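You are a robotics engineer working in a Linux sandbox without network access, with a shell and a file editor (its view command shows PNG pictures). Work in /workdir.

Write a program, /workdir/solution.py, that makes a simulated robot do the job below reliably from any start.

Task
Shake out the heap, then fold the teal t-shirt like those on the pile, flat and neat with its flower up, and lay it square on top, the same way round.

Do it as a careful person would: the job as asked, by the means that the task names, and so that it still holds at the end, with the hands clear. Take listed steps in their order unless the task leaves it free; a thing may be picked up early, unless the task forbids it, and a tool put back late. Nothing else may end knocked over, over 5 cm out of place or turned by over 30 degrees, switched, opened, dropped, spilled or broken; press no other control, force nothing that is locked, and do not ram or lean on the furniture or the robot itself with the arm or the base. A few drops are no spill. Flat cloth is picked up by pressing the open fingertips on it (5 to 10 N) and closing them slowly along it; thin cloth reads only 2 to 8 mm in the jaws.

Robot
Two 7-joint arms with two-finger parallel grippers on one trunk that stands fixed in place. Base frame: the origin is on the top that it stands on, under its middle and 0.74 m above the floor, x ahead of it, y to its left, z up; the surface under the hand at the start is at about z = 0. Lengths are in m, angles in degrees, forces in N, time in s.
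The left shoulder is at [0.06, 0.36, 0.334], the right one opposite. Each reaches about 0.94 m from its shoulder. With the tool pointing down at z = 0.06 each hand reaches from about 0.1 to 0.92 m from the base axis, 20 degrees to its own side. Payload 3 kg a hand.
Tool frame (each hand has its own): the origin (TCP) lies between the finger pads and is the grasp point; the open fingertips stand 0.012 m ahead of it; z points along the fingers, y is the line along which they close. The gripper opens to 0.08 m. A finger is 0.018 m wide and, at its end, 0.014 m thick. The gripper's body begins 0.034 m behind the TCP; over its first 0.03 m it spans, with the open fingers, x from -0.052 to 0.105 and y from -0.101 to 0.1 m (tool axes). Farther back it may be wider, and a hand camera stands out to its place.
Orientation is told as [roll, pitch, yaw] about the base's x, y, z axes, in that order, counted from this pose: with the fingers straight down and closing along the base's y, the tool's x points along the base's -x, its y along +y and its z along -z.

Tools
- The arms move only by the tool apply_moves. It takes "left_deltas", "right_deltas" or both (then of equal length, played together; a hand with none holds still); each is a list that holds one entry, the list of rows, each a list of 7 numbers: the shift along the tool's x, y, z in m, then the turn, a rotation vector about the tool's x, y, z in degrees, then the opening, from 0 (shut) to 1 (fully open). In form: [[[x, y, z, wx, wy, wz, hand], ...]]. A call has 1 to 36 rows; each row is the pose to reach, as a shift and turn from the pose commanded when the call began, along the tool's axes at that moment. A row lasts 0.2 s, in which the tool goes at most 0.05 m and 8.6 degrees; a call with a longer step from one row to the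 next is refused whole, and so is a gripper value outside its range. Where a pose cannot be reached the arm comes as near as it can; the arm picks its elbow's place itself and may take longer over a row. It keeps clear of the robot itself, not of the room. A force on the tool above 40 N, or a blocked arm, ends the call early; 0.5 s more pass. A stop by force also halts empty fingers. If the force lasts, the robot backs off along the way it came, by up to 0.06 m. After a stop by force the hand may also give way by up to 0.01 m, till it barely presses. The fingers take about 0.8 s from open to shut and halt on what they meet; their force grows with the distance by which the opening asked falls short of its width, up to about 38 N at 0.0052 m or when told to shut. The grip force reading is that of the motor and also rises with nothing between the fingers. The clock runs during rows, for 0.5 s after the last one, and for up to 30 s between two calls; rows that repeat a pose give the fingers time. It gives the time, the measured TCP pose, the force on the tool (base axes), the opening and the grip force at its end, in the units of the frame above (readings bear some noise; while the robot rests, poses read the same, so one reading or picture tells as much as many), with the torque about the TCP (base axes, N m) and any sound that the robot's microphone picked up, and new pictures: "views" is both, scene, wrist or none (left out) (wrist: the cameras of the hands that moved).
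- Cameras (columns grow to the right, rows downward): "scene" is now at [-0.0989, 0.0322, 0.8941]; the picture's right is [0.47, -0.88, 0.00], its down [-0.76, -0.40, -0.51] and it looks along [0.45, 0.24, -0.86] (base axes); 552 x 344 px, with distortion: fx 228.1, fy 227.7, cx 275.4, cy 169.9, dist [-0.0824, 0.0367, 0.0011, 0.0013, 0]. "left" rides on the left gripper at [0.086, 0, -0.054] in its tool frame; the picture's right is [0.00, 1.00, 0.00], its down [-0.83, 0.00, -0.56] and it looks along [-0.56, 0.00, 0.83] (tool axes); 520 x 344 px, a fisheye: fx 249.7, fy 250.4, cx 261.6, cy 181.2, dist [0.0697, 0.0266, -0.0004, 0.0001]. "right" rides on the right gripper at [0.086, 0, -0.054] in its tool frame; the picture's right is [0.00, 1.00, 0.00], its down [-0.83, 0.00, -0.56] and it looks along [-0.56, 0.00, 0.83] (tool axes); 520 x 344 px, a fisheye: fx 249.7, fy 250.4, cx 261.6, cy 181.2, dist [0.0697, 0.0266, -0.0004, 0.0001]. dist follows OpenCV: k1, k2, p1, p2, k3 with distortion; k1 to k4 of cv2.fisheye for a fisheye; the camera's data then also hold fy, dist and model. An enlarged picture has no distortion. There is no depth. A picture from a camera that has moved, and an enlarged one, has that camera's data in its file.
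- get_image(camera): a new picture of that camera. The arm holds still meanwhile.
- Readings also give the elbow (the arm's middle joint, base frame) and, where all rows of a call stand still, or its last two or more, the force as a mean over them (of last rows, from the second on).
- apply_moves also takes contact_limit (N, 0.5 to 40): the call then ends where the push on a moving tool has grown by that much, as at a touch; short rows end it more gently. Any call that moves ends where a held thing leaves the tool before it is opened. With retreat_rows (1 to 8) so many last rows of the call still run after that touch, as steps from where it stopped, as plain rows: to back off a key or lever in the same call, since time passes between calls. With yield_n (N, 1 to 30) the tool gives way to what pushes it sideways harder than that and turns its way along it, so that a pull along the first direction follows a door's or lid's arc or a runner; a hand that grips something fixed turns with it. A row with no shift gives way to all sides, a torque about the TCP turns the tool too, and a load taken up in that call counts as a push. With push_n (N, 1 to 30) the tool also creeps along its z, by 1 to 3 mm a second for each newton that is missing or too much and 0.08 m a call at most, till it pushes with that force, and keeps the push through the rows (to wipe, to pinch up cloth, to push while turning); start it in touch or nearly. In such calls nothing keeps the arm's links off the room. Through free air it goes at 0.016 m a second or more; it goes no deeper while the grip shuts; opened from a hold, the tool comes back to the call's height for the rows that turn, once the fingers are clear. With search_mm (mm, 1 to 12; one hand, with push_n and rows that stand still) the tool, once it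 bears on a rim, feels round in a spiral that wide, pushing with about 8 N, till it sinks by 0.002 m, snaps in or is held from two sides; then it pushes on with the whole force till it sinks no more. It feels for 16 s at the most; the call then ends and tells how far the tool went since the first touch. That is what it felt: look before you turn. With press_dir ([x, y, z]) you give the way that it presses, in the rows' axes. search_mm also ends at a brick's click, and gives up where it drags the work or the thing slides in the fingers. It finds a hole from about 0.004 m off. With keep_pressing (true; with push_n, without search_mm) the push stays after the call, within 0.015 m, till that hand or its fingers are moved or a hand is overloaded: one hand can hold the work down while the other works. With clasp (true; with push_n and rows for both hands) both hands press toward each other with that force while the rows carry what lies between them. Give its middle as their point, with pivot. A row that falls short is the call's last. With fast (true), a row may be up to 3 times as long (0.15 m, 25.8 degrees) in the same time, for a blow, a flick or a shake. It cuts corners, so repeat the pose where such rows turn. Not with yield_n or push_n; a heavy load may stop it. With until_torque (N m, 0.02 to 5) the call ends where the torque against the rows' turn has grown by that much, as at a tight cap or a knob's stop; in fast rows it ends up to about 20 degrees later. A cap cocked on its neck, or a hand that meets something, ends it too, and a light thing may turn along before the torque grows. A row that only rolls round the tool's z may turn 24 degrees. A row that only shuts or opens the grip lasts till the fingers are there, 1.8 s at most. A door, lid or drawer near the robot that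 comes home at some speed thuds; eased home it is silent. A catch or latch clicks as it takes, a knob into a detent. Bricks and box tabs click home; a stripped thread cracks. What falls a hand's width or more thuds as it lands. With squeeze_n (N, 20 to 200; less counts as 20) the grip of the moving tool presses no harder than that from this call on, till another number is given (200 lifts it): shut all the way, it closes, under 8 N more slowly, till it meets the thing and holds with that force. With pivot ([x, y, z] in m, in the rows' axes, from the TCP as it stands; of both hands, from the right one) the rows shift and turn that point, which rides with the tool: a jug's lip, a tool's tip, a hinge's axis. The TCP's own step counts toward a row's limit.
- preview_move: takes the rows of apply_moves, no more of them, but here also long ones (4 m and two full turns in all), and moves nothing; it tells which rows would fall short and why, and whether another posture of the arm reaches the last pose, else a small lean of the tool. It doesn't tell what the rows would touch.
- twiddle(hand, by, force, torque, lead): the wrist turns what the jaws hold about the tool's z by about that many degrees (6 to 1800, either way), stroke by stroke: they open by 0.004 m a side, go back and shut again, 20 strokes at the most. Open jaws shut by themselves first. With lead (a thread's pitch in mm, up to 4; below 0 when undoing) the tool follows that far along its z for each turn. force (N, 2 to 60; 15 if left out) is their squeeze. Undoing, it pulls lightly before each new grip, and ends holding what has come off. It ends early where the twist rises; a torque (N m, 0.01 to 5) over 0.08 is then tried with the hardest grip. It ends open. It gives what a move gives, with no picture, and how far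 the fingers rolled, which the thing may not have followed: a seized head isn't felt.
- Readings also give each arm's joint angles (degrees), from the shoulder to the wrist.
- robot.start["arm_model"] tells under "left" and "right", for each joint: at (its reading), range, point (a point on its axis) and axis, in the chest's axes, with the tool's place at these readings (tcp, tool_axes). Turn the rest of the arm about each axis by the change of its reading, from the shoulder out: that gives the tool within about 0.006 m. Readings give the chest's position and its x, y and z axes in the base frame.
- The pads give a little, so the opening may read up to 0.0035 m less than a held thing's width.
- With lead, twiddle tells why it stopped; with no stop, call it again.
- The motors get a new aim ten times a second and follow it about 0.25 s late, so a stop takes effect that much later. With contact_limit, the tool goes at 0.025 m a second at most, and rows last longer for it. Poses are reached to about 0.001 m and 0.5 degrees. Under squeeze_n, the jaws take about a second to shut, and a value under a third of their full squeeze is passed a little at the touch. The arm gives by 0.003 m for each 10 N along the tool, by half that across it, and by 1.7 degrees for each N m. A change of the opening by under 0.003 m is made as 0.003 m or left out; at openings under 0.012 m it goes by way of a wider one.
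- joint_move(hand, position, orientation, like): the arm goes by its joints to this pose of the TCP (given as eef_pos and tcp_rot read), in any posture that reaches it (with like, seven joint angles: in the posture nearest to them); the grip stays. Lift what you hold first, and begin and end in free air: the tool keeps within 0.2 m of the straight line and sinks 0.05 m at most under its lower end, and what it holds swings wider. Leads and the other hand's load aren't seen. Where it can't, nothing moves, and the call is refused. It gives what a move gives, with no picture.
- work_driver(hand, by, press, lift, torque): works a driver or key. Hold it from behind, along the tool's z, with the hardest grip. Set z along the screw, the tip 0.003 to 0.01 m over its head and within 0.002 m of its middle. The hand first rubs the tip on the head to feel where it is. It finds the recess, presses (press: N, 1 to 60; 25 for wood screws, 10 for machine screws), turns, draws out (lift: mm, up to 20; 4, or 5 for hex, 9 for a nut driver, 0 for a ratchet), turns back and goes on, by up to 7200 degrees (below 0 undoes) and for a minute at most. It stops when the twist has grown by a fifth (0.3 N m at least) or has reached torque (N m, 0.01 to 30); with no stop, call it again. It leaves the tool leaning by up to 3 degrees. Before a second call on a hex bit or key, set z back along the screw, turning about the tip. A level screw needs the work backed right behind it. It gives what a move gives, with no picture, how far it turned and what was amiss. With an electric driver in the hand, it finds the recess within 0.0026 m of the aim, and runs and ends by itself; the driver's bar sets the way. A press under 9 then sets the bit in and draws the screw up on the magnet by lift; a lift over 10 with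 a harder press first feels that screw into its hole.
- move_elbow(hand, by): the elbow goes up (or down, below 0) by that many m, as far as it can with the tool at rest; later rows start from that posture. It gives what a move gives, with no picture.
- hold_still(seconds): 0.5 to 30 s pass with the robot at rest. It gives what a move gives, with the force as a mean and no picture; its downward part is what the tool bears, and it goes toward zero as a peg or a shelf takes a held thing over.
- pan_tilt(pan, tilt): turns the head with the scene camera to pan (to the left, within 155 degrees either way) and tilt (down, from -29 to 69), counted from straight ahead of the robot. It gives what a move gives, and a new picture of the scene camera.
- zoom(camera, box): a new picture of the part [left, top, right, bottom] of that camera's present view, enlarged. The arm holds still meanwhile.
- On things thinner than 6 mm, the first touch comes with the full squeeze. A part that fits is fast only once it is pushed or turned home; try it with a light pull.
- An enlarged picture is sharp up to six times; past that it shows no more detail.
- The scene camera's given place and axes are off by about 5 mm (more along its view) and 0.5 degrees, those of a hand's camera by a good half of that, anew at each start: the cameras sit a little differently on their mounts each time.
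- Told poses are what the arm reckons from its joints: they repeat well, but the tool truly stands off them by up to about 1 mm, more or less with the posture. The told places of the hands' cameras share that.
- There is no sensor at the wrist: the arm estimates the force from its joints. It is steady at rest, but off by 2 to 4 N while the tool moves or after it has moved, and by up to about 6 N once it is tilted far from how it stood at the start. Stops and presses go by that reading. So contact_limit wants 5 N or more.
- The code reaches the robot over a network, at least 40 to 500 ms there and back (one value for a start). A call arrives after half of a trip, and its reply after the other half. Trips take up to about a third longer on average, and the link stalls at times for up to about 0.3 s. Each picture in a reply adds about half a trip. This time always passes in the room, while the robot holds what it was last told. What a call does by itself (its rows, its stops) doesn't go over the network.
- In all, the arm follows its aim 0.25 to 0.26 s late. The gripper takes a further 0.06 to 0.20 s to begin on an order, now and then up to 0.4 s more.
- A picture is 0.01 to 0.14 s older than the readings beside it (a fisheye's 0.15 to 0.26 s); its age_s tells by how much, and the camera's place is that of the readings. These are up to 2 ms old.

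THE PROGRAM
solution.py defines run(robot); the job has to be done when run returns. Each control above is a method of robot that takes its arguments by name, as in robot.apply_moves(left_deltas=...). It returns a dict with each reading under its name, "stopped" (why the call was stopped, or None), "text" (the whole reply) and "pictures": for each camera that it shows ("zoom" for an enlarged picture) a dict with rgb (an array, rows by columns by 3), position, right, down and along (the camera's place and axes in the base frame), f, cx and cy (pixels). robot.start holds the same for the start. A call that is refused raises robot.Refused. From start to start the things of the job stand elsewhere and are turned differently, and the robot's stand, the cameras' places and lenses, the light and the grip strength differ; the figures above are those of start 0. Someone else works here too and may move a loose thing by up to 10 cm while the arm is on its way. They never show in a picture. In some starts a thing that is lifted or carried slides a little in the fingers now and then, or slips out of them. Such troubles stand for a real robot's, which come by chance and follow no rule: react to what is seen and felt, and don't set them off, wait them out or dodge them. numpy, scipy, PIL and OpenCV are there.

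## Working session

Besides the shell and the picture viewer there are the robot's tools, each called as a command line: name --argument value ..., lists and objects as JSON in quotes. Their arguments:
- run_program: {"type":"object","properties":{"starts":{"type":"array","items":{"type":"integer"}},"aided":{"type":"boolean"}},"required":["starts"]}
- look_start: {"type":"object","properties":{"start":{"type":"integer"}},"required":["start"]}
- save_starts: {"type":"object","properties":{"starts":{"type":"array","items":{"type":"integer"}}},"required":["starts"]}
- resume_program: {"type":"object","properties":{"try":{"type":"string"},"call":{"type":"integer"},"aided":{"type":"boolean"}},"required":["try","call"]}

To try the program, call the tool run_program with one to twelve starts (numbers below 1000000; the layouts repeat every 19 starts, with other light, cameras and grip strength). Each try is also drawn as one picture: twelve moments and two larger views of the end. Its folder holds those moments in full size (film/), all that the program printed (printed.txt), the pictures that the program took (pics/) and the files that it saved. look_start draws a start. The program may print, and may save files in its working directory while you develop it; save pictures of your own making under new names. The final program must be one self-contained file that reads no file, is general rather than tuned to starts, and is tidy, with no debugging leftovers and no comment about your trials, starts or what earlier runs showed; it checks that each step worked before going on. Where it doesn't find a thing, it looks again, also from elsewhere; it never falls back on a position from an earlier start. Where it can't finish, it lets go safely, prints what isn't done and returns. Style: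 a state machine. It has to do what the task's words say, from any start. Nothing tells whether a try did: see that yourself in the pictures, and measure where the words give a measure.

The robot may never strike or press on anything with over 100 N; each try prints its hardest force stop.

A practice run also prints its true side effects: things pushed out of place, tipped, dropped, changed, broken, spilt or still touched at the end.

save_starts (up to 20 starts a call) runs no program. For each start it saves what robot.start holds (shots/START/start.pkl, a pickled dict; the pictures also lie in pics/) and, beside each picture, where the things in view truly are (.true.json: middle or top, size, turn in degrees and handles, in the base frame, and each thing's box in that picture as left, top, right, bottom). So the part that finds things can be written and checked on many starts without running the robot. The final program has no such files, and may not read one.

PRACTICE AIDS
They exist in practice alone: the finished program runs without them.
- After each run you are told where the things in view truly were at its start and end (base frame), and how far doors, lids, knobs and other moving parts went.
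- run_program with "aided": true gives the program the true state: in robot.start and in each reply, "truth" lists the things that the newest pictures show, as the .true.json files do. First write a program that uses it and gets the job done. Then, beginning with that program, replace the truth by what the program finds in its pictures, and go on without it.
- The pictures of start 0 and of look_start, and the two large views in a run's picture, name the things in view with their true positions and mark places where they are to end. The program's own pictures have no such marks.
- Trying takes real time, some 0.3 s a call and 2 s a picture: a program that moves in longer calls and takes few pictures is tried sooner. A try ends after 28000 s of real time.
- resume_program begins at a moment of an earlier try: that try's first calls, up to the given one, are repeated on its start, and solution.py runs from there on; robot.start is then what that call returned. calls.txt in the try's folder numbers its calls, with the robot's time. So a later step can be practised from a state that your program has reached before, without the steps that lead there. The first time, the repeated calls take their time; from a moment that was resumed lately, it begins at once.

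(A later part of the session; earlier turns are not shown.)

```bash
cd /workdir; sed -n 1,390p src/p3.py
```

```text
# ---------------------------------------------------------------- ways for the cloth

def laying_curve(first, last, depth):
    """Places for a held edge that set the hanging cloth's low end down at first and draw it out toward last."""
    shares = ((0.0, 1.08), (0.02, 1.0), (0.125, 0.84), (0.45, 0.51), (0.775, 0.19), (1.0, 0.0))
    stretch = max(1.0, depth / np.linalg.norm(last - first))
    return [at(first + min(1.0, stretch * along) * (last - first), 0.025 + high * (depth - 0.025)) for along, high in shares]


def flap_arc(start, end):
    """Places for a held edge that turn a flap over from start to end."""
    top = 0.35 * np.linalg.norm(end - start)
    return [at(start + (0.5 - 0.5 * math.cos(math.pi * s)) * (end - start),
               0.014 + 0.011 * s + top * abs(math.sin(math.pi * s)) ** 0.8) for s in (0.15, 0.3, 0.5, 0.7, 0.85, 1.0)]


def towing_track(packet, goal, held, posts):
    """The (place, spin) for the held point of a packet that draw it to the goal, clear of the posts.

    A flat thing that is drawn by one point follows like a trailer: a point behind its middle does not slide sideways.
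    """
    lever = np.linalg.norm(held - packet.middle())
    drawbar = lever + (packet.length ** 2 + packet.width ** 2) / (12 * lever)
    grips = held, goal.point(*packet.local(held))
    first, last = (unit(grip - f.middle()) for grip, f in zip(grips, (packet, goal)))
    s, tracks = np.linspace(0, 1, 10)[:, None], []
    for straight, lead, trail in itertools.product((0.02, 0.06, 0.1, 0.14), (0.2, 0.35, 0.5), (0.2, 0.35, 0.5)):
        a, b = grips[0] - drawbar * first, grips[1] - (drawbar + straight) * last
        far = np.linalg.norm(b - a)
        knots = np.array([a, a + lead * far * first, b - trail * far * last, b])
        axles = np.hstack([(1 - s) ** 3, 3 * s * (1 - s) ** 2, 3 * s * s * (1 - s), s ** 3]) @ knots
        bars = np.array([unit(d) for d in np.hstack([(1 - s) ** 2, 2 * s * (1 - s), s * s]) @ np.diff(knots, axis=0)] + [last] * 2)
        places = np.vstack([axles, b + straight / 2 * last, b + straight * last]) + drawbar * bars
        spins = [wrap(angle_of(bar) - angle_of(first)) for bar in bars]
        steering = max(abs(wrap(angle_of(step) - angle_of(bar)))
                       for step, bar in zip(np.diff(places, axis=0), bars[1:] + bars[:-1]))
        room = min(packet.moved(grips[0], place, spin).outside(posts).min() for place, spin in zip(places, spins))
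        tracks.append((steering - 150 * straight + 1000 * max(0.0, 0.095 - room), list(zip(places, spins))[1:]))
    return min(tracks, key=lambda track: track[0])[1]


# ---------------------------------------------------------------- the job

BODY_LENGTH = 0.44
SLEEVE_SPAN = 0.41
PACKET_HEIGHT = 0.021
ROUNDING = 0.009
EASY = 10.0
LEANS = [np.zeros(2)] + [size * heading(way) for size in (12, 24) for way in range(0, 360, 45)]
ALL_YAWS = range(-150, 181, 30)


class Missed(Trouble):
    """A pinch came up empty; the shirt lies as it did."""


class Job:
    """The state machine: each state does one step, checks it and returns the next state."""

    def __init__(self, robot):
        self.rig = Rig(robot)
        self.room = self.rig.room
        self.middle = self.reach = 0.0
        self.holder = self.grips = None
        self.passes = self.spreads = self.stackings = 0
        self.shirt = self.patch = self.packet = self.flower = self.corner = self.chest = None
        self.sides_left = []

    def run(self):
        state, troubles, misses = self.survey, 0, 0
        while state:
            try:
                state, misses = state(), 0
            except (Trouble, ValueError, IndexError, cv2.error) as trouble:
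                print(f"{state.__name__}: {trouble}")
                troubles += 1
                if troubles > 20 or self.stackings > 3:
                    return self.give_up()
                misses += 1
                if not isinstance(trouble, Missed) or misses > 2:
                    state = self.recover
        print("The shirt lies folded on the pile.")

    # ------------------------------------------------------------ ways and looks

    def home(self, hand):
        return np.array([0.42, 0.34 + 0.3 * self.middle if hand == "left" else self.middle - 0.36, 0.36]), down()

    @staticmethod
    def backed_off(place, axes):
        return place - 0.07 * axes[:, 2], axes

    def lean(self, hand, place):
        """How the wrist has to lean at a place: out near the shoulder, and back near the far edge."""
        out = place[:2] - self.rig.arms[hand].shoulder
        lean = unit(out) * np.interp(np.linalg.norm(out), [0.15, 0.2, 0.27, 0.34, 0.72, 0.86], [42, 33, 18, 0, 0, -22])
        return lean - np.interp(self.room.far - place[0], [0.05, 0.21], [32, 0]) * AHEAD[:2]

    def best(self, offers, purpose):
        ways = self.rig.choose(offers)
        if ways is None and self.rig.raise_elbows(offers):
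            ways = self.rig.choose(offers)
        if ways is None:
            raise Trouble(f"there is no room to {purpose}")
        return ways

    def ways_home(self, hand):
        """Offers of ways to the home pose: first clear of the spot, then straight or as the joints would go."""
        arm, (place, axes), home = self.rig.arms[hand], self.rig.pose[hand], self.home(hand)
        rise = 0.05 * UP * (place[2] < 0.13)
        out = at(unit(place[:2] - arm.shoulder), 0.0)
        shares = np.array([0.25, 0.5, 0.75])
        offers = []
        for shift, righted in itertools.product((
                0 * UP, 0.1 * UP, -0.1 * AHEAD, 0.12 * UP - 0.08 * AHEAD, 0.08 * (UP + out), 0.25 * UP, 0.12 * SIDE[hand] * ACROSS,
                0.12 * (SIDE[hand] * ACROSS - AHEAD), 0.15 * (UP + out)), (0.0, 0.7)[:1 + (-0.97 < axes[2, 2] < -0.6)]):
            clear = place + rise + shift, blend(axes, down(yaw_of(axes)), righted)
            joints = arm.solve(self.rig.joints(hand)[None], clear[0][None], clear[1][None], 20)[0][0]
            swing = arm.tool_at(np.outer(1 - shares, joints) + np.outer(shares, arm.upright(*home)))
            straight = [(clear[0] + s * (home[0] - clear[0]), blend(clear[1], home[1], s)) for s in shares]
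            mixed = [(p, r) for (p, _), (_, r) in zip(straight, swing)]
            offers += [(cost + 100 * np.linalg.norm(shift), [clear, *way, (*home, 1.0)])
                       for cost, way in ((0, straight), (3, mixed), (6, swing))]
        return offers

    def park(self, hands=HANDS):
        """Brings the hands home: together along easy ways if there are such, else one by one and by their joints."""
        rig = self.rig
        away = [h for h in hands if np.linalg.norm(rig.place(h) - self.home(h)[0]) > 0.01]
        together = away and rig.choose({h: self.ways_home(h) for h in away}, EASY)
        if together:
            rig.move(together, speed=0.4)
        for hand in sorted(away, key=lambda h: not rig.clear_swing(h, rig.arms[h].upright(*self.home(h)))):
            for points in (1, 2, 3, 5):
                if rig.swing(hand, *self.home(hand)):
                    break
                offers = [(cost, way[:points]) for cost, way in self.ways_home(hand)]
                rig.move(self.best({hand: offers}, "bring a hand home"), speed=0.4)
        if shut := [h for h in away if rig.grip[h] < 1.0]:
            rig.set_jaws(shut, JAW)

    def overhead(self, spot, height, yaws=(90, -90), aside=0.0):
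        """A hand camera's picture of a spot from above, and one from so far aside; that hand then goes home."""
        rig = self.rig
        for hand in sorted(HANDS, key=lambda h: abs(np.linalg.norm(spot[:2] - rig.arms[h].shoulder) - 0.45)):
            offers = []
            for yaw, tilt, step in itertools.product(yaws, (22, 10, 34, 46, -2), {aside, -aside}):
                axes = down(yaw, tilt)
                sight = axes @ turn(ACROSS, -22)[:, 2]
                place = spot + sight * height / sight[2] - axes @ HAND_CAMERA
                stands = [(place, axes, 1.0), (place + step * axes[:, 1],)][:1 + bool(aside)]
                offers.append((abs(tilt - 22) + 0.02 * abs(yaw + 45 * SIDE[hand]), stands + [self.home(hand)]))
            if way := rig.choose({hand: offers}):
                views = []
                for stand in way[hand][:-1]:
                    rig.move({hand: [stand]}, speed=0.4, rest=1)
                    views.append(rig.picture(hand))
                self.park([hand])
                return views
        raise Trouble("there is no room to look from above")

    def look_at_shirt(self, spot, height=0.52, yaws=(90, -90), z=0.006):
        """The shirt as it lies on the free top, about a spot."""
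        for _ in range(2):
            found = patches(self.overhead(at(spot, 0.0), height, yaws)[0], z, self.room.bounds(), self.room.pile)
            if found and found[0].whole:
                return found[0]
            spot, height = found[0].centre if found else spot, height + 0.06
        raise Trouble("the shirt is not to be seen")

    def seen(self, spot):
        """The newest picture's patch of the shirt if nothing has been done to it since, or else a new one."""
        patch, self.patch = self.patch or self.look_at_shirt(spot), None
        return patch

    # ------------------------------------------------------------ pinching and laying

    def pinch_offer(self, cost, spot, axes, onward, floor=0.0):
        """An offer of a way down to a pinch, on by some places or poses, and back off."""
        low = at(spot, floor + tip_height(axes)), axes
        way = [self.backed_off(*low), low] + [point if isinstance(point, tuple) else (point, axes) for point in onward]
        return cost, way + [self.backed_off(*way[-1])]

    @staticmethod
    def attitudes(yaws, tilts=(0, 10, -10, 20, -20, 30, 40)):
        """(cost, axes) for each (cost, yaw), tilted as need be."""
        return [(cost + 0.5 * abs(tilt), down(yaw, tilt)) for (cost, yaw), tilt in itertools.product(yaws, tilts)]

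    @staticmethod
    def yaws_across(direction, skews=(0, 12, -12, 24, -24)):
        """(cost, yaw) for jaws that close along a direction, either way round."""
        return [(abs(skew), wrap(angle_of(direction) + flip + skew)) for flip in (90, -90) for skew in skews]

    def scoops(self, out, roll):
        """(cost, axes) for jaws that close over an edge that faces the way out, with the outer finger lower."""
        return [(cost, turn(at(left_of(out), 0.0), roll) @ axes)
                for cost, axes in self.attitudes(self.yaws_across(out, [0]), (0, 15, -15, 30, 45))]

    def pinch(self, ways, opening, inward=None, thickness=0.008):
        """Presses the open fingertips on the cloth at each way's second point and closes them slowly along it.

        At an edge the hand follows the closing jaws by the step inward, so that the outer finger scoops the edge up.
        """
        rig, share = self.rig, opening / JAW
        starts = {h: (p + thickness * r[:, 2] / r[2, 2], r) for h, (_, (p, r), *_) in ways.items()}
        rig.move({h: [(*way[0], share)] for h, way in ways.items()}, speed=0.4)
        rig.move({h: [start] for h, start in starts.items()}, speed=0.2)
        paths = {}
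        for hand, (place, axes) in starts.items():
            shift = 0.001 * axes[:, 0]
            if inward is not None:
                shift = np.linalg.norm(inward) * at(unit(axes[:2, 1] * (axes[:2, 1] @ inward)), 0.0)
            closing = [(place + shift * min(1, k / 4) + 0.0003 * (k % 2) * axes[:, 0], axes, max(0.0, share * (1 - k / 4)))
                       for k in range(1, 7)]
            paths[hand] = [(place, axes, share)] * 6 + closing
        rig.play(paths, push_n=7)
        if not all(rig.holds(h) for h in ways):
            self.let_go(list(ways))
            raise Missed("a pinch came up empty")

    def let_go(self, hands, opening=0.028, sweep=(0.0, 0.0)):
        """Opens the jaws, brushes the freed edge on by the step sweep, and draws the hands back."""
        rig = self.rig
        rig.set_jaws(hands, opening)
        for share, retreat in ((1, 0.0), (1, 0.04), (0, 0.04)):
            ends = {h: rig.place(h) + share * at(sweep, 0.0) for h in hands}
            ways = {h: [(end,), self.backed_off(end - retreat * AHEAD, rig.axes(h))] for h, end in ends.items()}
            if rig.safe(ways):
                rig.move(ways, speed=0.2)
                break
        self.park(hands)

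    def laying(self, apart, depth, first, last, lift=(), spin=0.0):
        """The hands' ways to hang the cloth over first and to lay it out to last.

        They go there by the places in lift and turn by spin; apart is the step from the right hand to the left.
        """
        self.rig.raise_elbows(HANDS, 25)
        for stretch in (1.0, 0.8, 0.6):
            offers = {h: [] for h in HANDS}
            for hand, twist, extra in itertools.product(HANDS, (0, 25, -25, 50, -50, 80, -80), LEANS):
                aside, held = SIDE[hand] * apart / 2, self.rig.axes(hand)
                way = [(p, leaning(yaw_of(held) + spin + twist, self.lean(hand, p) + extra))
                       for p in laying_curve(last + stretch * (first - last) + aside, last + aside, depth)]
                place, axes = way.pop()
                way.append((at(place, max(place[2], tip_height(axes, 0.04) + 0.008)), axes))
                way[:0] = [(p[hand], blend(held, way[0][1], k / len(lift))) for k, p in enumerate(lift)]
                cost = 0.3 * abs(twist) + 0.5 * np.linalg.norm(extra) + max(0.0, -extra @ unit(aside))
                offers[hand].append((cost, way + [(at(place, tip_height(axes) + 0.003),), self.backed_off(*way[-1])]))
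            if ways := self.rig.choose(offers):
                self.stretch = stretch
                return {h: w[:len(lift) + 1] for h, w in ways.items()}, {h: w[len(lift) + 1:-2] for h, w in ways.items()}
        raise Trouble("there is no room to lay the shirt out")

    def lay(self, ways):
        rig = self.rig
        rig.move(ways, speed=0.2, ease=3)
        self.grips = {h: rig.place(h)[:2] for h in HANDS}
        self.let_go(HANDS, 0.04)

    def shake(self, hands):
        rig = self.rig
        rises = (-0.08, -0.08, 0.0, 0.0, -0.08, -0.08, 0.0, 0.0)
        rig.play({h: [(rig.place(h) + rise * UP, rig.axes(h), 0.0) for rise in rises] for h in hands}, fast=True)

    def on_axis(self, x, span=0.0):
        """The spot x ahead in the middle of the free top, with room beside the pile for hands that are a span apart."""
        return np.array([x, min(self.middle, self.room.pile.corners()[:, 1].min() - 0.05 - span / 2)])

    @staticmethod
    def pair(centre, apart, z):
        return {h: at(centre + SIDE[h] * apart / 2, z) for h in HANDS}

    # ------------------------------------------------------------ states: finding things

    def survey(self):
        """Measures the top's edges and finds the pile."""
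        rig, room = self.rig, self.room
        self.park()
        views = []
        for pan, tilt in ((45, 58), (0, 62), (25, 45), (-35, 62), (70, 62)):
            views.append(rig.head_view(pan, tilt))
            far, left = table_edges(views)
            if left and len(views) > 1:
                break
        else:
            raise Trouble("the edges of the top are not to be seen")
        room.far, room.left = far, left
        seen = [p for pic in views for p in patches(pic, 0.04, room.bounds())]
        seen.sort(key=lambda p: (as_folded(p) is None, -p.centre[1]))
        spots = [p.centre for p in seen if as_folded(p)][:1]
        if not spots and left > 0.65:
            spots.append(np.array([0.2, 0.55]))
        for spot in spots + [p.centre for p in seen] + [np.array([0.45, y]) for y in np.arange(-0.4, left - 0.15, 0.3)]:
            if self.measure_pile(spot):
                return self.grab
        raise Trouble("the pile is not to be seen")

    def measure_pile(self, spot):
        """Finds the pile near a spot and, at first, how many shirts high it is."""
        room = self.room
        z = (room.pile_top or 2 * PACKET_HEIGHT) - ROUNDING
        for height in (0.34, 0.44):
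            views = self.overhead(at(spot, z), height, ALL_YAWS, 0.0 if room.pile else 0.13)
            found = [p for p in patches(views[0], z, room.bounds())
                     if np.linalg.norm(p.centre - spot) < (0.13 if room.pile else 0.25) and as_folded(p)]
            if not found:
                continue
            spot = found[0].centre
            top = room.pile_top or PACKET_HEIGHT * round(flower_height(found[0], views[1], room.bounds()) / PACKET_HEIGHT)
            patch = Patch(views[0], found[0].outline, top - ROUNDING)
            if top > 0 and (pile := as_folded(patch)):
                room.pile, room.pile_top = pile, top
                self.chest = pile.length - pile.local(patch.flower())[0]
                self.middle = min(0.0, pile.corners()[:, 1].min() - 0.215)
                return True
        return False

    def find_shirt(self):
        """Where to take hold of the loose shirt, and the height of what it lies on."""
        room = self.room
        for pan, tilt in ((0, 62), (45, 58), (-40, 62)):
            found = patches(self.rig.head_view(pan, tilt), 0.03, room.bounds(), room.pile)
            if found and found[0].area > 0.005:
                break
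        for spot in [p.centre for p in found[:1]] + [room.pile.middle(), self.on_axis(0.4)]:
            found = patches(self.overhead(at(spot, 0.03), 0.42, ALL_YAWS)[0], 0.03, room.bounds(), room.pile)
            if found and found[0].area > 0.003:
                return found[0].thickest(), 0.0
        return room.pile.middle(), room.pile_top

    # ------------------------------------------------------------ states: shaking out

    def hang_place(self, z):
        return at(self.on_axis(min(0.45, self.room.far - 0.29)), z)

    def grab(self):
        """Takes the heap by its top, or else pinches the shirt wherever it lies."""
        rig = self.rig
        self.park()
        spot, floor = self.find_shirt()
        attitudes = self.attitudes([(0.1 * abs(yaw), yaw) for yaw in ALL_YAWS])
        for hand in sorted(HANDS, key=lambda h: abs(np.linalg.norm(spot - rig.arms[h].shoulder) - 0.52)):
            offers = [(cost, [(at(spot, 0.2), axes), (at(spot, floor + 0.02 + tip_height(axes)),), (at(spot, 0.3),),
                              self.home(hand)]) for cost, axes in attitudes]
            ways = rig.choose({hand: offers})
            if ways:
                break
        else:
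            raise Trouble("the shirt lies out of reach")
        above = ways[hand][0]
        rig.move({hand: [above]}, speed=0.4, rest=1)
        found = patches(rig.picture(hand), floor + 0.04, self.room.bounds(), None if floor else self.room.pile)
        if not any(p.covers(spot[None])[0] for p in found):
            raise Missed("the shirt is no longer under the hand")
        if self.holder is None:
            rig.move({hand: [(at(spot, floor + 0.055),)]})
            rig.set_jaws([hand], 0.0)
        if not rig.holds(hand):
            self.pinch({hand: self.pinch_offer(0, spot, above[1], [], floor)[1]}, 0.05, thickness=0.015)
        self.holder = hand
        return self.hang

    def hang(self):
        """Lifts what one hand holds over the free top and shakes it."""
        rig, hand = self.rig, self.holder
        (place, axes), top = rig.pose[hand], self.hang_place(0.66)
        offers = []
        for yaw, out, lean in itertools.product(range(-90, 91, 30), (0.0, 0.06), (0, 25, 50)):
            up = at(place + out * AHEAD, max(place[2], 0.3))
            via = at((up + top) / 2 + (0.03 + out) * AHEAD, max(place[2], 0.5))
            last = leaning(yaw, lean * unit(rig.arms[hand].shoulder - top[:2]))
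            offers.append((0.1 * abs(wrap(yaw - yaw_of(axes))) + 0.2 * abs(yaw + 45 * SIDE[hand]) + 100 * out + 0.3 * lean,
                           [(up,), (via, blend(axes, last, 0.5)), (top, last)]))
        rig.move(self.best({hand: offers}, "lift the shirt"), speed=0.35, ease=4)
        self.shake([hand])
        rig.head_view(angle_of(top + 0.1 * AHEAD), 50)
        self.passes = self.spreads = 0
        return self.take_lowest

    def take_lowest(self):
        """The free hand takes the lowest tip of the hanging shirt."""
        rig, hand = self.rig, OTHER[self.holder]
        grip, scene = rig.place(self.holder), rig.close_view()
        outline = hanging_outline(scene, grip)
        if outline is None or not rig.holds(self.holder):
            raise Trouble("nothing hangs from the hand")
        low = np.clip(on_plane(scene, outline, grip, AHEAD)[:, 2].min() + 0.04, grip[2] - 0.45, grip[2] - 0.2)
```

```bash
cd /workdir; sed -n 391,770p src/p3.py
```

```text
        for rise in (0.0, 0.09, -0.06, 0.04):
            offers = []
            for azimuth, pitch in itertools.product((105, 90, 120, 75, 60), (15, 0, -12)):
                axes = level(-azimuth * SIDE[hand], pitch)
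                stand = at(grip, low + rise + 0.003 * (15 - pitch)) - 0.19 * axes[:, 2] * [1, 1, 0]
                step = 0.05 * axes[:, 1] * np.sign(axes[0, 1])
                offers.append((0.2 * abs(azimuth - 100) + 0.6 * (15 - pitch),
                               [(stand + step, axes, 1.0), (stand - step,), (at(grip, low),)]))
            way = rig.choose({hand: offers})
            if way is None:
                continue
            views = []
            for point in way[hand][:2]:
                rig.move({hand: [point]}, speed=0.4, rest=1, views="wrist")
                views.append(rig.now["pictures"][hand])
            tip = lowest_tip(rig.close_view(), *views, grip)
            if tip is not None and self.take_tip(hand, tip):
                self.passes += 1
                self.reach = grip[2] - tip[2]
                if self.passes > 5:
                    raise Trouble("the shirt does not come to hang by its corners")
                return self.spread_by_corners if self.passes > 1 and self.reach > 0.385 else self.pass_over
        raise Trouble("the lowest tip was not caught")

    def take_tip(self, hand, tip):
        rig = self.rig
        offers = []
        for azimuth, pitch in itertools.product((105, 90, 120, 75, 60), (15, 0, -12)):
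            axes = level(-azimuth * SIDE[hand], pitch)
            change = Rotation.from_matrix(rig.axes(hand).T @ axes).magnitude()
            offers.append((30 * change, [(tip - 0.09 * axes[:, 2], axes), (tip + 0.003 * axes[:, 2],)]))
        way = rig.choose({hand: offers})
        if way is None:
            return False
        rig.move(way, ease=1)
        rig.set_jaws([hand], 0.0)
        if not rig.holds(hand):
            rig.move({hand: [(rig.place(hand) - 0.14 * rig.axes(hand)[:, 2], None, 1.0)]})
        return rig.holds(hand)

    def pass_over(self):
        """The lower hand rises with its tip, and the upper one lets go."""
        rig, old, new = self.rig, self.holder, OTHER[self.holder]

        def beside(hand, out, z):
            return self.hang_place(z) + out * SIDE[hand] * ACROSS

        offers = {old: [], new: []}
        for azimuth in (100, 85, 115, 70):
            cost, lets, takes = 0.3 * abs(azimuth - 100), -azimuth * SIDE[old], -azimuth * SIDE[new]
            offers[old].append((cost, [(beside(old, 0.13, 0.58), level(lets, -50)), (beside(old, 0.12, 0.63), level(lets, -10))]))
            offers[new].append((cost, [(beside(new, 0.07, 0.53), level(takes, 0)), (beside(new, 0.0, 0.78), level(takes, -20))]))
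        rig.move(self.best(offers, "change hands"), speed=0.35, ease=3)
        rig.set_jaws([old], JAW)
        self.holder = new
        rig.move({old: [(beside(old, 0.21, 0.58),), (beside(old, 0.2, 0.42),)]}, speed=0.35, rest=2)
        return self.take_lowest

    # ------------------------------------------------------------ states: spreading

    def spread_by_corners(self):
        """Draws the two held corners apart and lays the shirt out, so that its free sleeve trails."""
        rig, span = self.rig, self.reach + 0.05
        first = min(0.58, self.room.far - 0.15)
        halfway = self.pair(self.on_axis(first - 0.08, span), (span - 0.08) * ACROSS[:2], 0.45)
        rig.move(self.best({h: [(0.3 * abs(azimuth - 100), [(halfway[h], level(-azimuth * SIDE[h], -50))])
                                for azimuth in (100, 115, 130, 85, 70)] for h in HANDS}, "open the shirt"), speed=0.35)
        hang, lay = self.laying(span * ACROSS[:2], 0.28, self.on_axis(first, span), self.on_axis(max(0.25, first - 0.29), span))
        rig.move(hang, speed=0.3, ease=3)
        self.lay(lay)
        return self.examine

    def examine(self):
        """Goes on by the hem of what was laid out if that lies open, or else by the sleeves."""
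        self.patch = self.look_at_shirt(self.on_axis(self.grips["left"][0] + 0.14))
        far = table_edges([self.patch.pic])[0]
        if far and abs(far - self.room.far) < 0.03:
            self.room.far = far
        self.shirt = open_hem(self.patch)
        self.spreads += 1
        if self.spreads > 4:
            raise Trouble("the hem does not come to lie open")
        return self.spread_by_hem if self.shirt else self.spread_by_sleeves

    def lay_anew(self, spots, span, depth, first, last, spin=0.0):
        """Pinches the shirt at two spots, hangs it by them, turns it by spin and lays it out from first to last."""
        lift = [{h: at(spots[h], 0.1) for h in HANDS}, self.pair(self.on_axis(min(0.43, self.room.far - 0.27)), (span - 0.04) * ACROSS[:2], 0.33)]
        if spin:
            lift += [self.pair(self.hang_place(0.0)[:2], span * heading(90 + spin * share), depth + 0.07) for share in (0.33, 0.67)]
        attitudes = self.attitudes([(0.15 * abs(yaw + spin / 3), yaw) for yaw in range(-90, 91, 30)])
        self.pinch(self.best({h: [self.pinch_offer(cost, spots[h], axes, [p[h] for p in lift[:2]]) for cost, axes in attitudes]
                              for h in HANDS}, "pinch the sleeves"), 0.04)
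        hang, lay = self.laying(span * heading(90 + spin), depth, first, last, lift, spin)
        self.rig.move(hang, speed=0.3, ease=4, rest=3)
        self.lay(lay)

    def spread_by_sleeves(self):
        """Pinches the trailing tip and the held corner that is farther from it, and lays the shirt out by them."""
        patch = self.seen(self.on_axis(self.grips["left"][0] + 0.14))
        tip = patch.edge[np.argmax(patch.edge[:, 0])]
        keeper = max(HANDS, key=lambda h: np.linalg.norm(self.grips[h] - tip))
        held = patch.edge[np.argmax(patch.edge[:, 1] * SIDE[keeper] - 0.5 * np.abs(patch.edge[:, 0] - self.grips[keeper][0]))]
        spots = {h: p + 0.025 * patch.inward(p) for h, p in ((keeper, held), (OTHER[keeper], tip))}
        span = min(SLEEVE_SPAN, np.linalg.norm(spots["left"] - spots["right"]) + 0.05)
        first = min(0.62, self.room.far - 0.1)
        self.lay_anew(spots, span, 0.35, self.on_axis(first, span), self.on_axis(max(0.22, first - 0.36), span))
        return self.examine

    def spread_by_hem(self):
        """Hangs the shirt by its hem, shakes it and lays it down away from the robot, the same side up."""
        rig, patch = self.rig, self.seen(self.shirt.point(0.2))
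        shirt = self.shirt = as_body(patch, self.shirt.along, 0.16) or open_hem(patch)
        self.spreads += 1
        if shirt is None or self.spreads > 9:
            raise Trouble("the shirt does not come to lie flat")
        ways = self.ways_by_hem(*(shirt.point(patch.end(shirt, edge + inward) + 0.018, edge + inward)
                                  for edge, inward in zip(patch.sides(shirt, 0.03), (0.028, -0.028))))
        if ways is None and self.grips is None:
            raise Trouble("there is no room to pinch the hem")
        if ways is None:
            self.patch = patch
            return self.spread_by_sleeves
        self.pinch(ways, 0.04)
        rig.move({h: way[2:-1] for h, way in ways.items()}, ease=3)
        self.shake(HANDS)
        last = self.on_axis(np.clip(self.room.far - 0.085, 0.57, 0.68))
        hang, lay = self.laying((rig.place("left") - rig.place("right"))[:2], BODY_LENGTH - 0.015, last - 0.42 * AHEAD[:2], last)
        rig.move(hang, ease=4, rest=2)
        self.lay(lay)
        self.shirt = Frame(last, -AHEAD[:2])
        return self.check_flat

    def ways_by_hem(self, left, right):
        """The hands' ways to pinch the hem at two spots and to hang it across before the robot, or None."""
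        shirt, spots, apart, top = self.shirt, {"left": left, "right": right}, left - right, self.hang_place(0.0)[:2]
        spin = wrap(90.0 - angle_of(apart))
        if abs(spin) > 120:
            return None
        lift = []
        for k, (centre, z) in enumerate(((shirt.point(0.07), 0.11), (shirt.point(0.16), 0.33), (top, 0.48), (top, 0.54))):
            step = turned(apart, spin * k / 3)
            lift.append(self.pair((min(centre[0], self.room.far - 0.16 - abs(step[0]) / 2), centre[1]), step, z))
        offers = {h: [] for h in HANDS}
        for hand, (cost, axes) in itertools.product(HANDS, self.attitudes(self.yaws_across(apart, (0, 15, -15, 35, -35, 60, -60)))):
            yaw = yaw_of(axes) + spin
            if abs(yaw) < 135:
                poses = [(places[hand], blend(axes, down(np.clip(yaw, -75, 75)), k / 3)) for k, places in enumerate(lift)]
                offers[hand].append(self.pinch_offer(cost + max(0.0, abs(yaw) - 75), spots[hand], axes, poses))
        return self.rig.choose(offers)

    def check_flat(self):
        """Checks that the shirt lies face down at its full length, with the collar in the middle."""
        patch = self.patch = self.look_at_shirt(self.shirt.point(0.2))
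        shirt = as_body(patch, self.shirt.along, 0.2)
        if patch.flower_area > 0.0015:
            return self.turn_over
        if shirt is None:
            return self.spread_by_shoulders
        us, vs = shirt.local(patch.edge)
        neck = vs[us > shirt.length - 0.025]
        neck = (neck.min() + neck.max()) / 2
        shoulders = np.ptp(patch.sides(shirt, shirt.length - 0.08))
        if patch.flower_area > 0.0003 or shirt.length < BODY_LENGTH - 0.025 or abs(neck) > 0.03 or shoulders < 0.28:
            return self.spread_by_shoulders
        shirt.along = unit(shirt.point(shirt.length, neck) - shirt.origin)
        self.shirt, self.sides_left = shirt, [1.0, -1.0]
        return self.fold_side

    def shoulders(self):
        """The spots where the hands take the shirt that lies with its hem away from the robot, and their span."""
        patch = self.seen(self.shirt.point(0.2))
        us, vs = self.shirt.local(patch.edge)
        tips = {h: patch.edge[np.argmax(np.where(np.abs(vs) < 0.19, us - SIDE[h] * vs, -1))] for h in HANDS}
        spots = {h: tip + 0.025 * patch.inward(tip) for h, tip in tips.items()}
        return spots, np.linalg.norm(spots["left"] - spots["right"])

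    def spread_by_shoulders(self):
        """Lets the hem hang free and lays the shirt out again."""
        first = min(0.63, self.room.far - 0.09)
        self.lay_anew(*self.shoulders(), 0.38, self.on_axis(first), self.on_axis(max(0.22, first - 0.4)))
        return self.examine

    def turn_over(self):
        """Lays the shirt on its face, across the top, where its hem can be taken from the other side."""
        first = self.on_axis(min(0.42, self.room.far - 0.31)) + 0.16 * ACROSS[:2]
        last = np.array([first[0], max(first[1] - 0.36, -0.33)])
        self.lay_anew(*self.shoulders(), 0.38, first, last, -90.0)
        self.shirt, self.grips = Frame(first, -ACROSS[:2]), None
        self.patch = self.look_at_shirt(self.shirt.point(0.17), yaws=ALL_YAWS)
        return self.spread_by_hem

    # ------------------------------------------------------------ states: folding

    def crease(self, u):
        """How far from the middle the side folds run: they close in toward the hem, which goes underneath."""
        return self.room.pile.width / 2 + np.interp(u, [0.0, self.shirt.length], [-0.004, 0.0])

    def fold_side(self):
        """Folds one side in, by its hem corner and its sleeve."""
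        shirt, side = self.shirt, self.sides_left[0]
        patch = self.seen(shirt.middle())
        inward = -side * left_of(shirt.along)
        folds = []
        for u, short in ((shirt.length - 0.105, 0.03), (max(0.03, shirt.origin[0] - self.room.far + 0.093), 0.021)):
            edge = side * patch.sides(shirt, u)[side > 0]
            spot = shirt.point(u, side * (edge - 0.005))
            folds.append((spot, flap_arc(spot + 0.012 * inward, shirt.point(u, side * (2 * self.crease(u) - edge + short)))))
        outer = "left" if inward[1] < 0 else "right"
        for leans, order in itertools.product(((0,), (0, 15, 30)), ((OTHER[outer], outer), (outer, OTHER[outer]))):
            offers = {h: [] for h in HANDS}
            for (hand, (spot, arc)), lean, (cost, axes) in itertools.product(zip(order, folds), leans, self.attitudes(self.yaws_across(inward))):
                last = leaning(0.0, lean * unit(self.rig.arms[hand].shoulder - arc[-1][:2])) @ TOOL_DOWN @ axes
                poses = [(p + 0.0003 * lean * k / 5 * UP, blend(axes, last, k / 5)) for k, p in enumerate(arc)]
                offers[hand].append(self.pinch_offer(cost + 0.5 * lean, spot, axes, poses))
            ways = self.rig.choose(offers)
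            if ways:
                break
        else:
            raise Trouble("there is no room to fold the side")
        self.pinch(ways, 0.035, 0.012 * inward)
        self.rig.move({h: way[2:-1] for h, way in ways.items()}, speed=0.15)
        self.let_go(HANDS, sweep=0.02 * inward)
        self.patch = self.look_at_shirt(shirt.middle())
        steps = np.linspace(0.03, shirt.length - 0.05, 12)
        errors = [side * self.patch.sides(shirt, u)[side > 0] - self.crease(u) for u in steps]
        if np.abs(errors).max() > 0.035:
            raise Trouble("a side fold is not straight")
        self.sides_left.pop(0)
        return self.fold_side if self.sides_left else self.fold_half

    def fold_half(self):
        """Lifts the shirt by its shoulders, which draws the hem away from the wall, and lays them over the hem."""
        rig, shirt = self.rig, self.shirt
        patch = self.seen(shirt.middle())
        onward, top = -shirt.along, shirt.local(patch.edge)[0].max()
        right, left = patch.sides(shirt, top - 0.05)
        across, half = (left + right) / 2, (left - right) / 2 - 0.016
        back = Frame(shirt.point(top, across), onward)
        spots = {h: back.point(patch.end(back, half * SIDE[h]) + 0.012, half * SIDE[h]) for h in HANDS}
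        hem = Frame(shirt.point(patch.end(shirt, across) + 0.125, np.mean(patch.sides(shirt, 0.17))), shirt.along)
        overhang = np.clip(2 * self.room.pile.length + 0.024 - top + patch.end(shirt, across), 0.018, 0.035)
        over = ((-0.15, 0.195), (-0.1, 0.155), (-0.05, 0.1), (-0.015, 0.052), (0.0, 0.036), (0.04, 0.036))
        offers = {h: [] for h in HANDS}
        for hand, skew, pitch in itertools.product(HANDS, (0, 15, 30, 45, 60), (-20, 0, 15, 30)):
            places = [at(spots[hand] + s * onward, z) for s, z in ((0.02, 0.12), (0.035, 0.255))]
            places += [at(hem.point(0.047 - overhang - s, -half * SIDE[hand]), z) for s, z in over]
            for cost, axes in self.scoops(turned(shirt.along, -skew * SIDE[hand]), 5):
                poses = [(p, turn(ACROSS, -pitch * np.interp(k, [1, 5], [0, 1])) @ axes) for k, p in enumerate(places)]
                offers[hand].append(self.pinch_offer(2 * cost + 0.3 * abs(skew - 15) + 0.4 * pitch, spots[hand], axes, poses, 0.003))
        ways = self.best(offers, "fold the collar over")
        self.pinch(ways, 0.038, 0.012 * onward, 0.01)
        rig.move({h: way[2:4] for h, way in ways.items()}, speed=0.15, rest=2, views="wrist")
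        ends = [p.end(hem, v) for h in HANDS for p in patches(rig.now["pictures"][h], 0.005, self.room.bounds(), self.room.pile)[:1]
                for v in (-0.02, 0.0, 0.02)]
        ends = [u for u in ends if abs(u) < 0.06]
        shift = at(np.median(ends or [0.0]) * hem.along, 0.0)
        rig.move({h: [(p + shift, r) for p, r in way[4:-2]] for h, way in ways.items()}, speed=0.15)
        self.let_go(HANDS, sweep=0.04 * onward)
        self.packet = Frame(hem.point(0.2) + shift[:2], onward, 0.22)
        return self.check_packet

    def check_packet(self):
        """Checks that the packet has its flower up and is as square and as large as those on the pile."""
        pile, spot, self.packet = self.room.pile, self.packet.middle(), None
        patch = self.look_at_shirt(spot, 0.38, ALL_YAWS, PACKET_HEIGHT)
        packet, flowers = as_folded(patch), patch.flowers()
        if not (packet and flowers):
            raise Trouble("the packet is not square")
        if max(abs(packet.length - pile.length - 0.005), abs(packet.width - pile.width - 0.005)) > 0.018:
            raise Trouble("the packet is not of the pile's size")
        if abs(packet.length - packet.local(flowers[0][0])[0] - self.chest) > 0.015:
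            raise Trouble("the collar does not lie flat")
        sides = np.array([patch.sides(packet, u) for u in np.arange(0.02, packet.length - 0.035, 0.01)])
        if ((sides - np.median(sides, 0)) * [-1, 1]).max() > 0.012:
            raise Trouble("something sticks out of the packet")
        if not self.measure_pile(pile.middle()):
            raise Trouble("the pile is not to be seen")
        us, vs = packet.local(patch.edge)
        corner = np.argmax(vs * np.sign(packet.local(pile.middle())[1]) - us)
        self.packet, self.corner = packet, (us[corner], vs[corner])
        self.flower = packet.local(flowers[0][0]), flowers[0][1] - angle_of(packet.along)
        return self.tow

    # ------------------------------------------------------------ states: stacking

    def goal(self):
        """Where the packet is to lie."""
        pile, packet = self.room.pile, self.packet
        return packet.moved(packet.middle(), pile.middle(), wrap(angle_of(pile.along) - angle_of(packet.along)))

    def tow(self):
        """Draws the packet onto the pile by a corner of its fold."""
        rig, pile, top, packet = self.rig, self.room.pile, self.room.pile_top, self.packet
        side = np.sign(self.corner[1])
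        diagonal = turned(packet.along, -45 * side)
        spot = packet.point(*self.corner) + 0.017 * diagonal
        posts = np.array([rig.arms[h].shoulder for h in HANDS] + [MAST[0, :2]])
        offers = {h: [] for h in HANDS}
        for skew in (0, 20, -20, 40, -40):
            inward = turned(diagonal, skew)
            track = towing_track(packet, self.goal(), spot - 0.006 * inward, posts)
            heights = [np.interp(pile.outside(p), [0.03, 0.12], [top + 0.04, 0.03]) for p, _ in track[:-1]] + [top + 0.032]
            for hand, share, twist, (cost, axes) in itertools.product(HANDS, (0.0, 0.5, 1.0), (0, 25, -25), self.scoops(-inward, 8)):
                onward = [at(spot, 0.028)] + [
                    (at(place, z), leaning(0.0, share * self.lean(hand, place)) @ TOOL_DOWN @ turn(UP, spin + twist * k / len(track)) @ axes)
                    for k, ((place, spin), z) in enumerate(zip(track, heights))]
                cost += 0.3 * abs(skew) + 0.8 * abs(twist) + 10 * share
                offers[hand].append(self.pinch_offer(cost, spot, axes, onward, 0.004))
        for clearance, hand in itertools.product((0.022, 0.01, 0.0), sorted(HANDS, key=lambda h: -SIDE[h] * side)):
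            self.room.pile_top = top + clearance
            ways = rig.choose({hand: offers[hand]})
            self.room.pile_top = top
            if ways:
                break
        else:
            raise Trouble("there is no room to bring the packet to the pile")
        self.pinch(ways, 0.045, 0.018 * diagonal, 0.016)
        held, yaw = rig.place(hand)[:2], yaw_of(rig.axes(hand))
        try:
            rig.move({hand: ways[hand][2:-1]}, speed=0.12)
        finally:
            self.packet = packet.moved(held, rig.place(hand)[:2], wrap(yaw_of(rig.axes(hand)) - yaw))
        self.let_go([hand], 0.04)
        return self.check_stack

    def check_stack(self):
        """Checks by its flower that the packet lies square on the pile, and that nothing sticks out."""
        pile, top, (place, petal) = self.room.pile, self.room.pile_top, self.flower
        goal, self.packet = self.goal(), None
        pic = self.overhead(at(pile.middle(), top), 0.38, ALL_YAWS)[0]
        stack = min(patches(pic, top + 0.01, self.room.bounds()), key=lambda p: np.linalg.norm(p.centre - pile.middle()))
        self.stackings += 1
        if pile.outside(stack.edge).max() > 0.022:
            raise Trouble("the packet sticks out beyond the pile")
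        flowers = Patch(pic, stack.outline, top + PACKET_HEIGHT).flowers()
        if len(flowers) != 1:
            raise Trouble("the flower does not lie smooth")
        middle, spin = flowers[0]
        spin = (spin - petal - angle_of(goal.along) + 36) % 72 - 36
        corners = goal.moved(goal.point(*place), middle, spin).corners()
        if np.abs(np.subtract(goal.local(corners), goal.local(goal.corners()))).max() > 0.025:
            raise Trouble("the packet does not lie square on the pile")
        return None

    # ------------------------------------------------------------ states: trouble

    def recover(self):
        """Goes on with the packet if there is one, else from one hand's hold of the shirt or from wherever that lies."""
        rig = self.rig
        self.patch = None
        holding = [h for h in HANDS if rig.holds(h) and not self.packet][:1]
        free = [h for h in HANDS if h not in holding]
        rig.set_jaws(free, 0.03)
        self.park(free)
        if self.room.pile is None:
            return self.survey
        if holding:
            self.holder = holding[0]
            return self.hang
        if self.packet:
            return self.check_packet
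        self.measure_pile(self.room.pile.middle())
        return self.grab

    def give_up(self):
        try:
            self.rig.set_jaws(HANDS, JAW)
            self.park()
        except Trouble as trouble:
            print(f"The hands could not be drawn back: {trouble}")
        print("Not done: the shirt does not lie folded on the pile.")


def run(robot):
    Job(robot).run()
```

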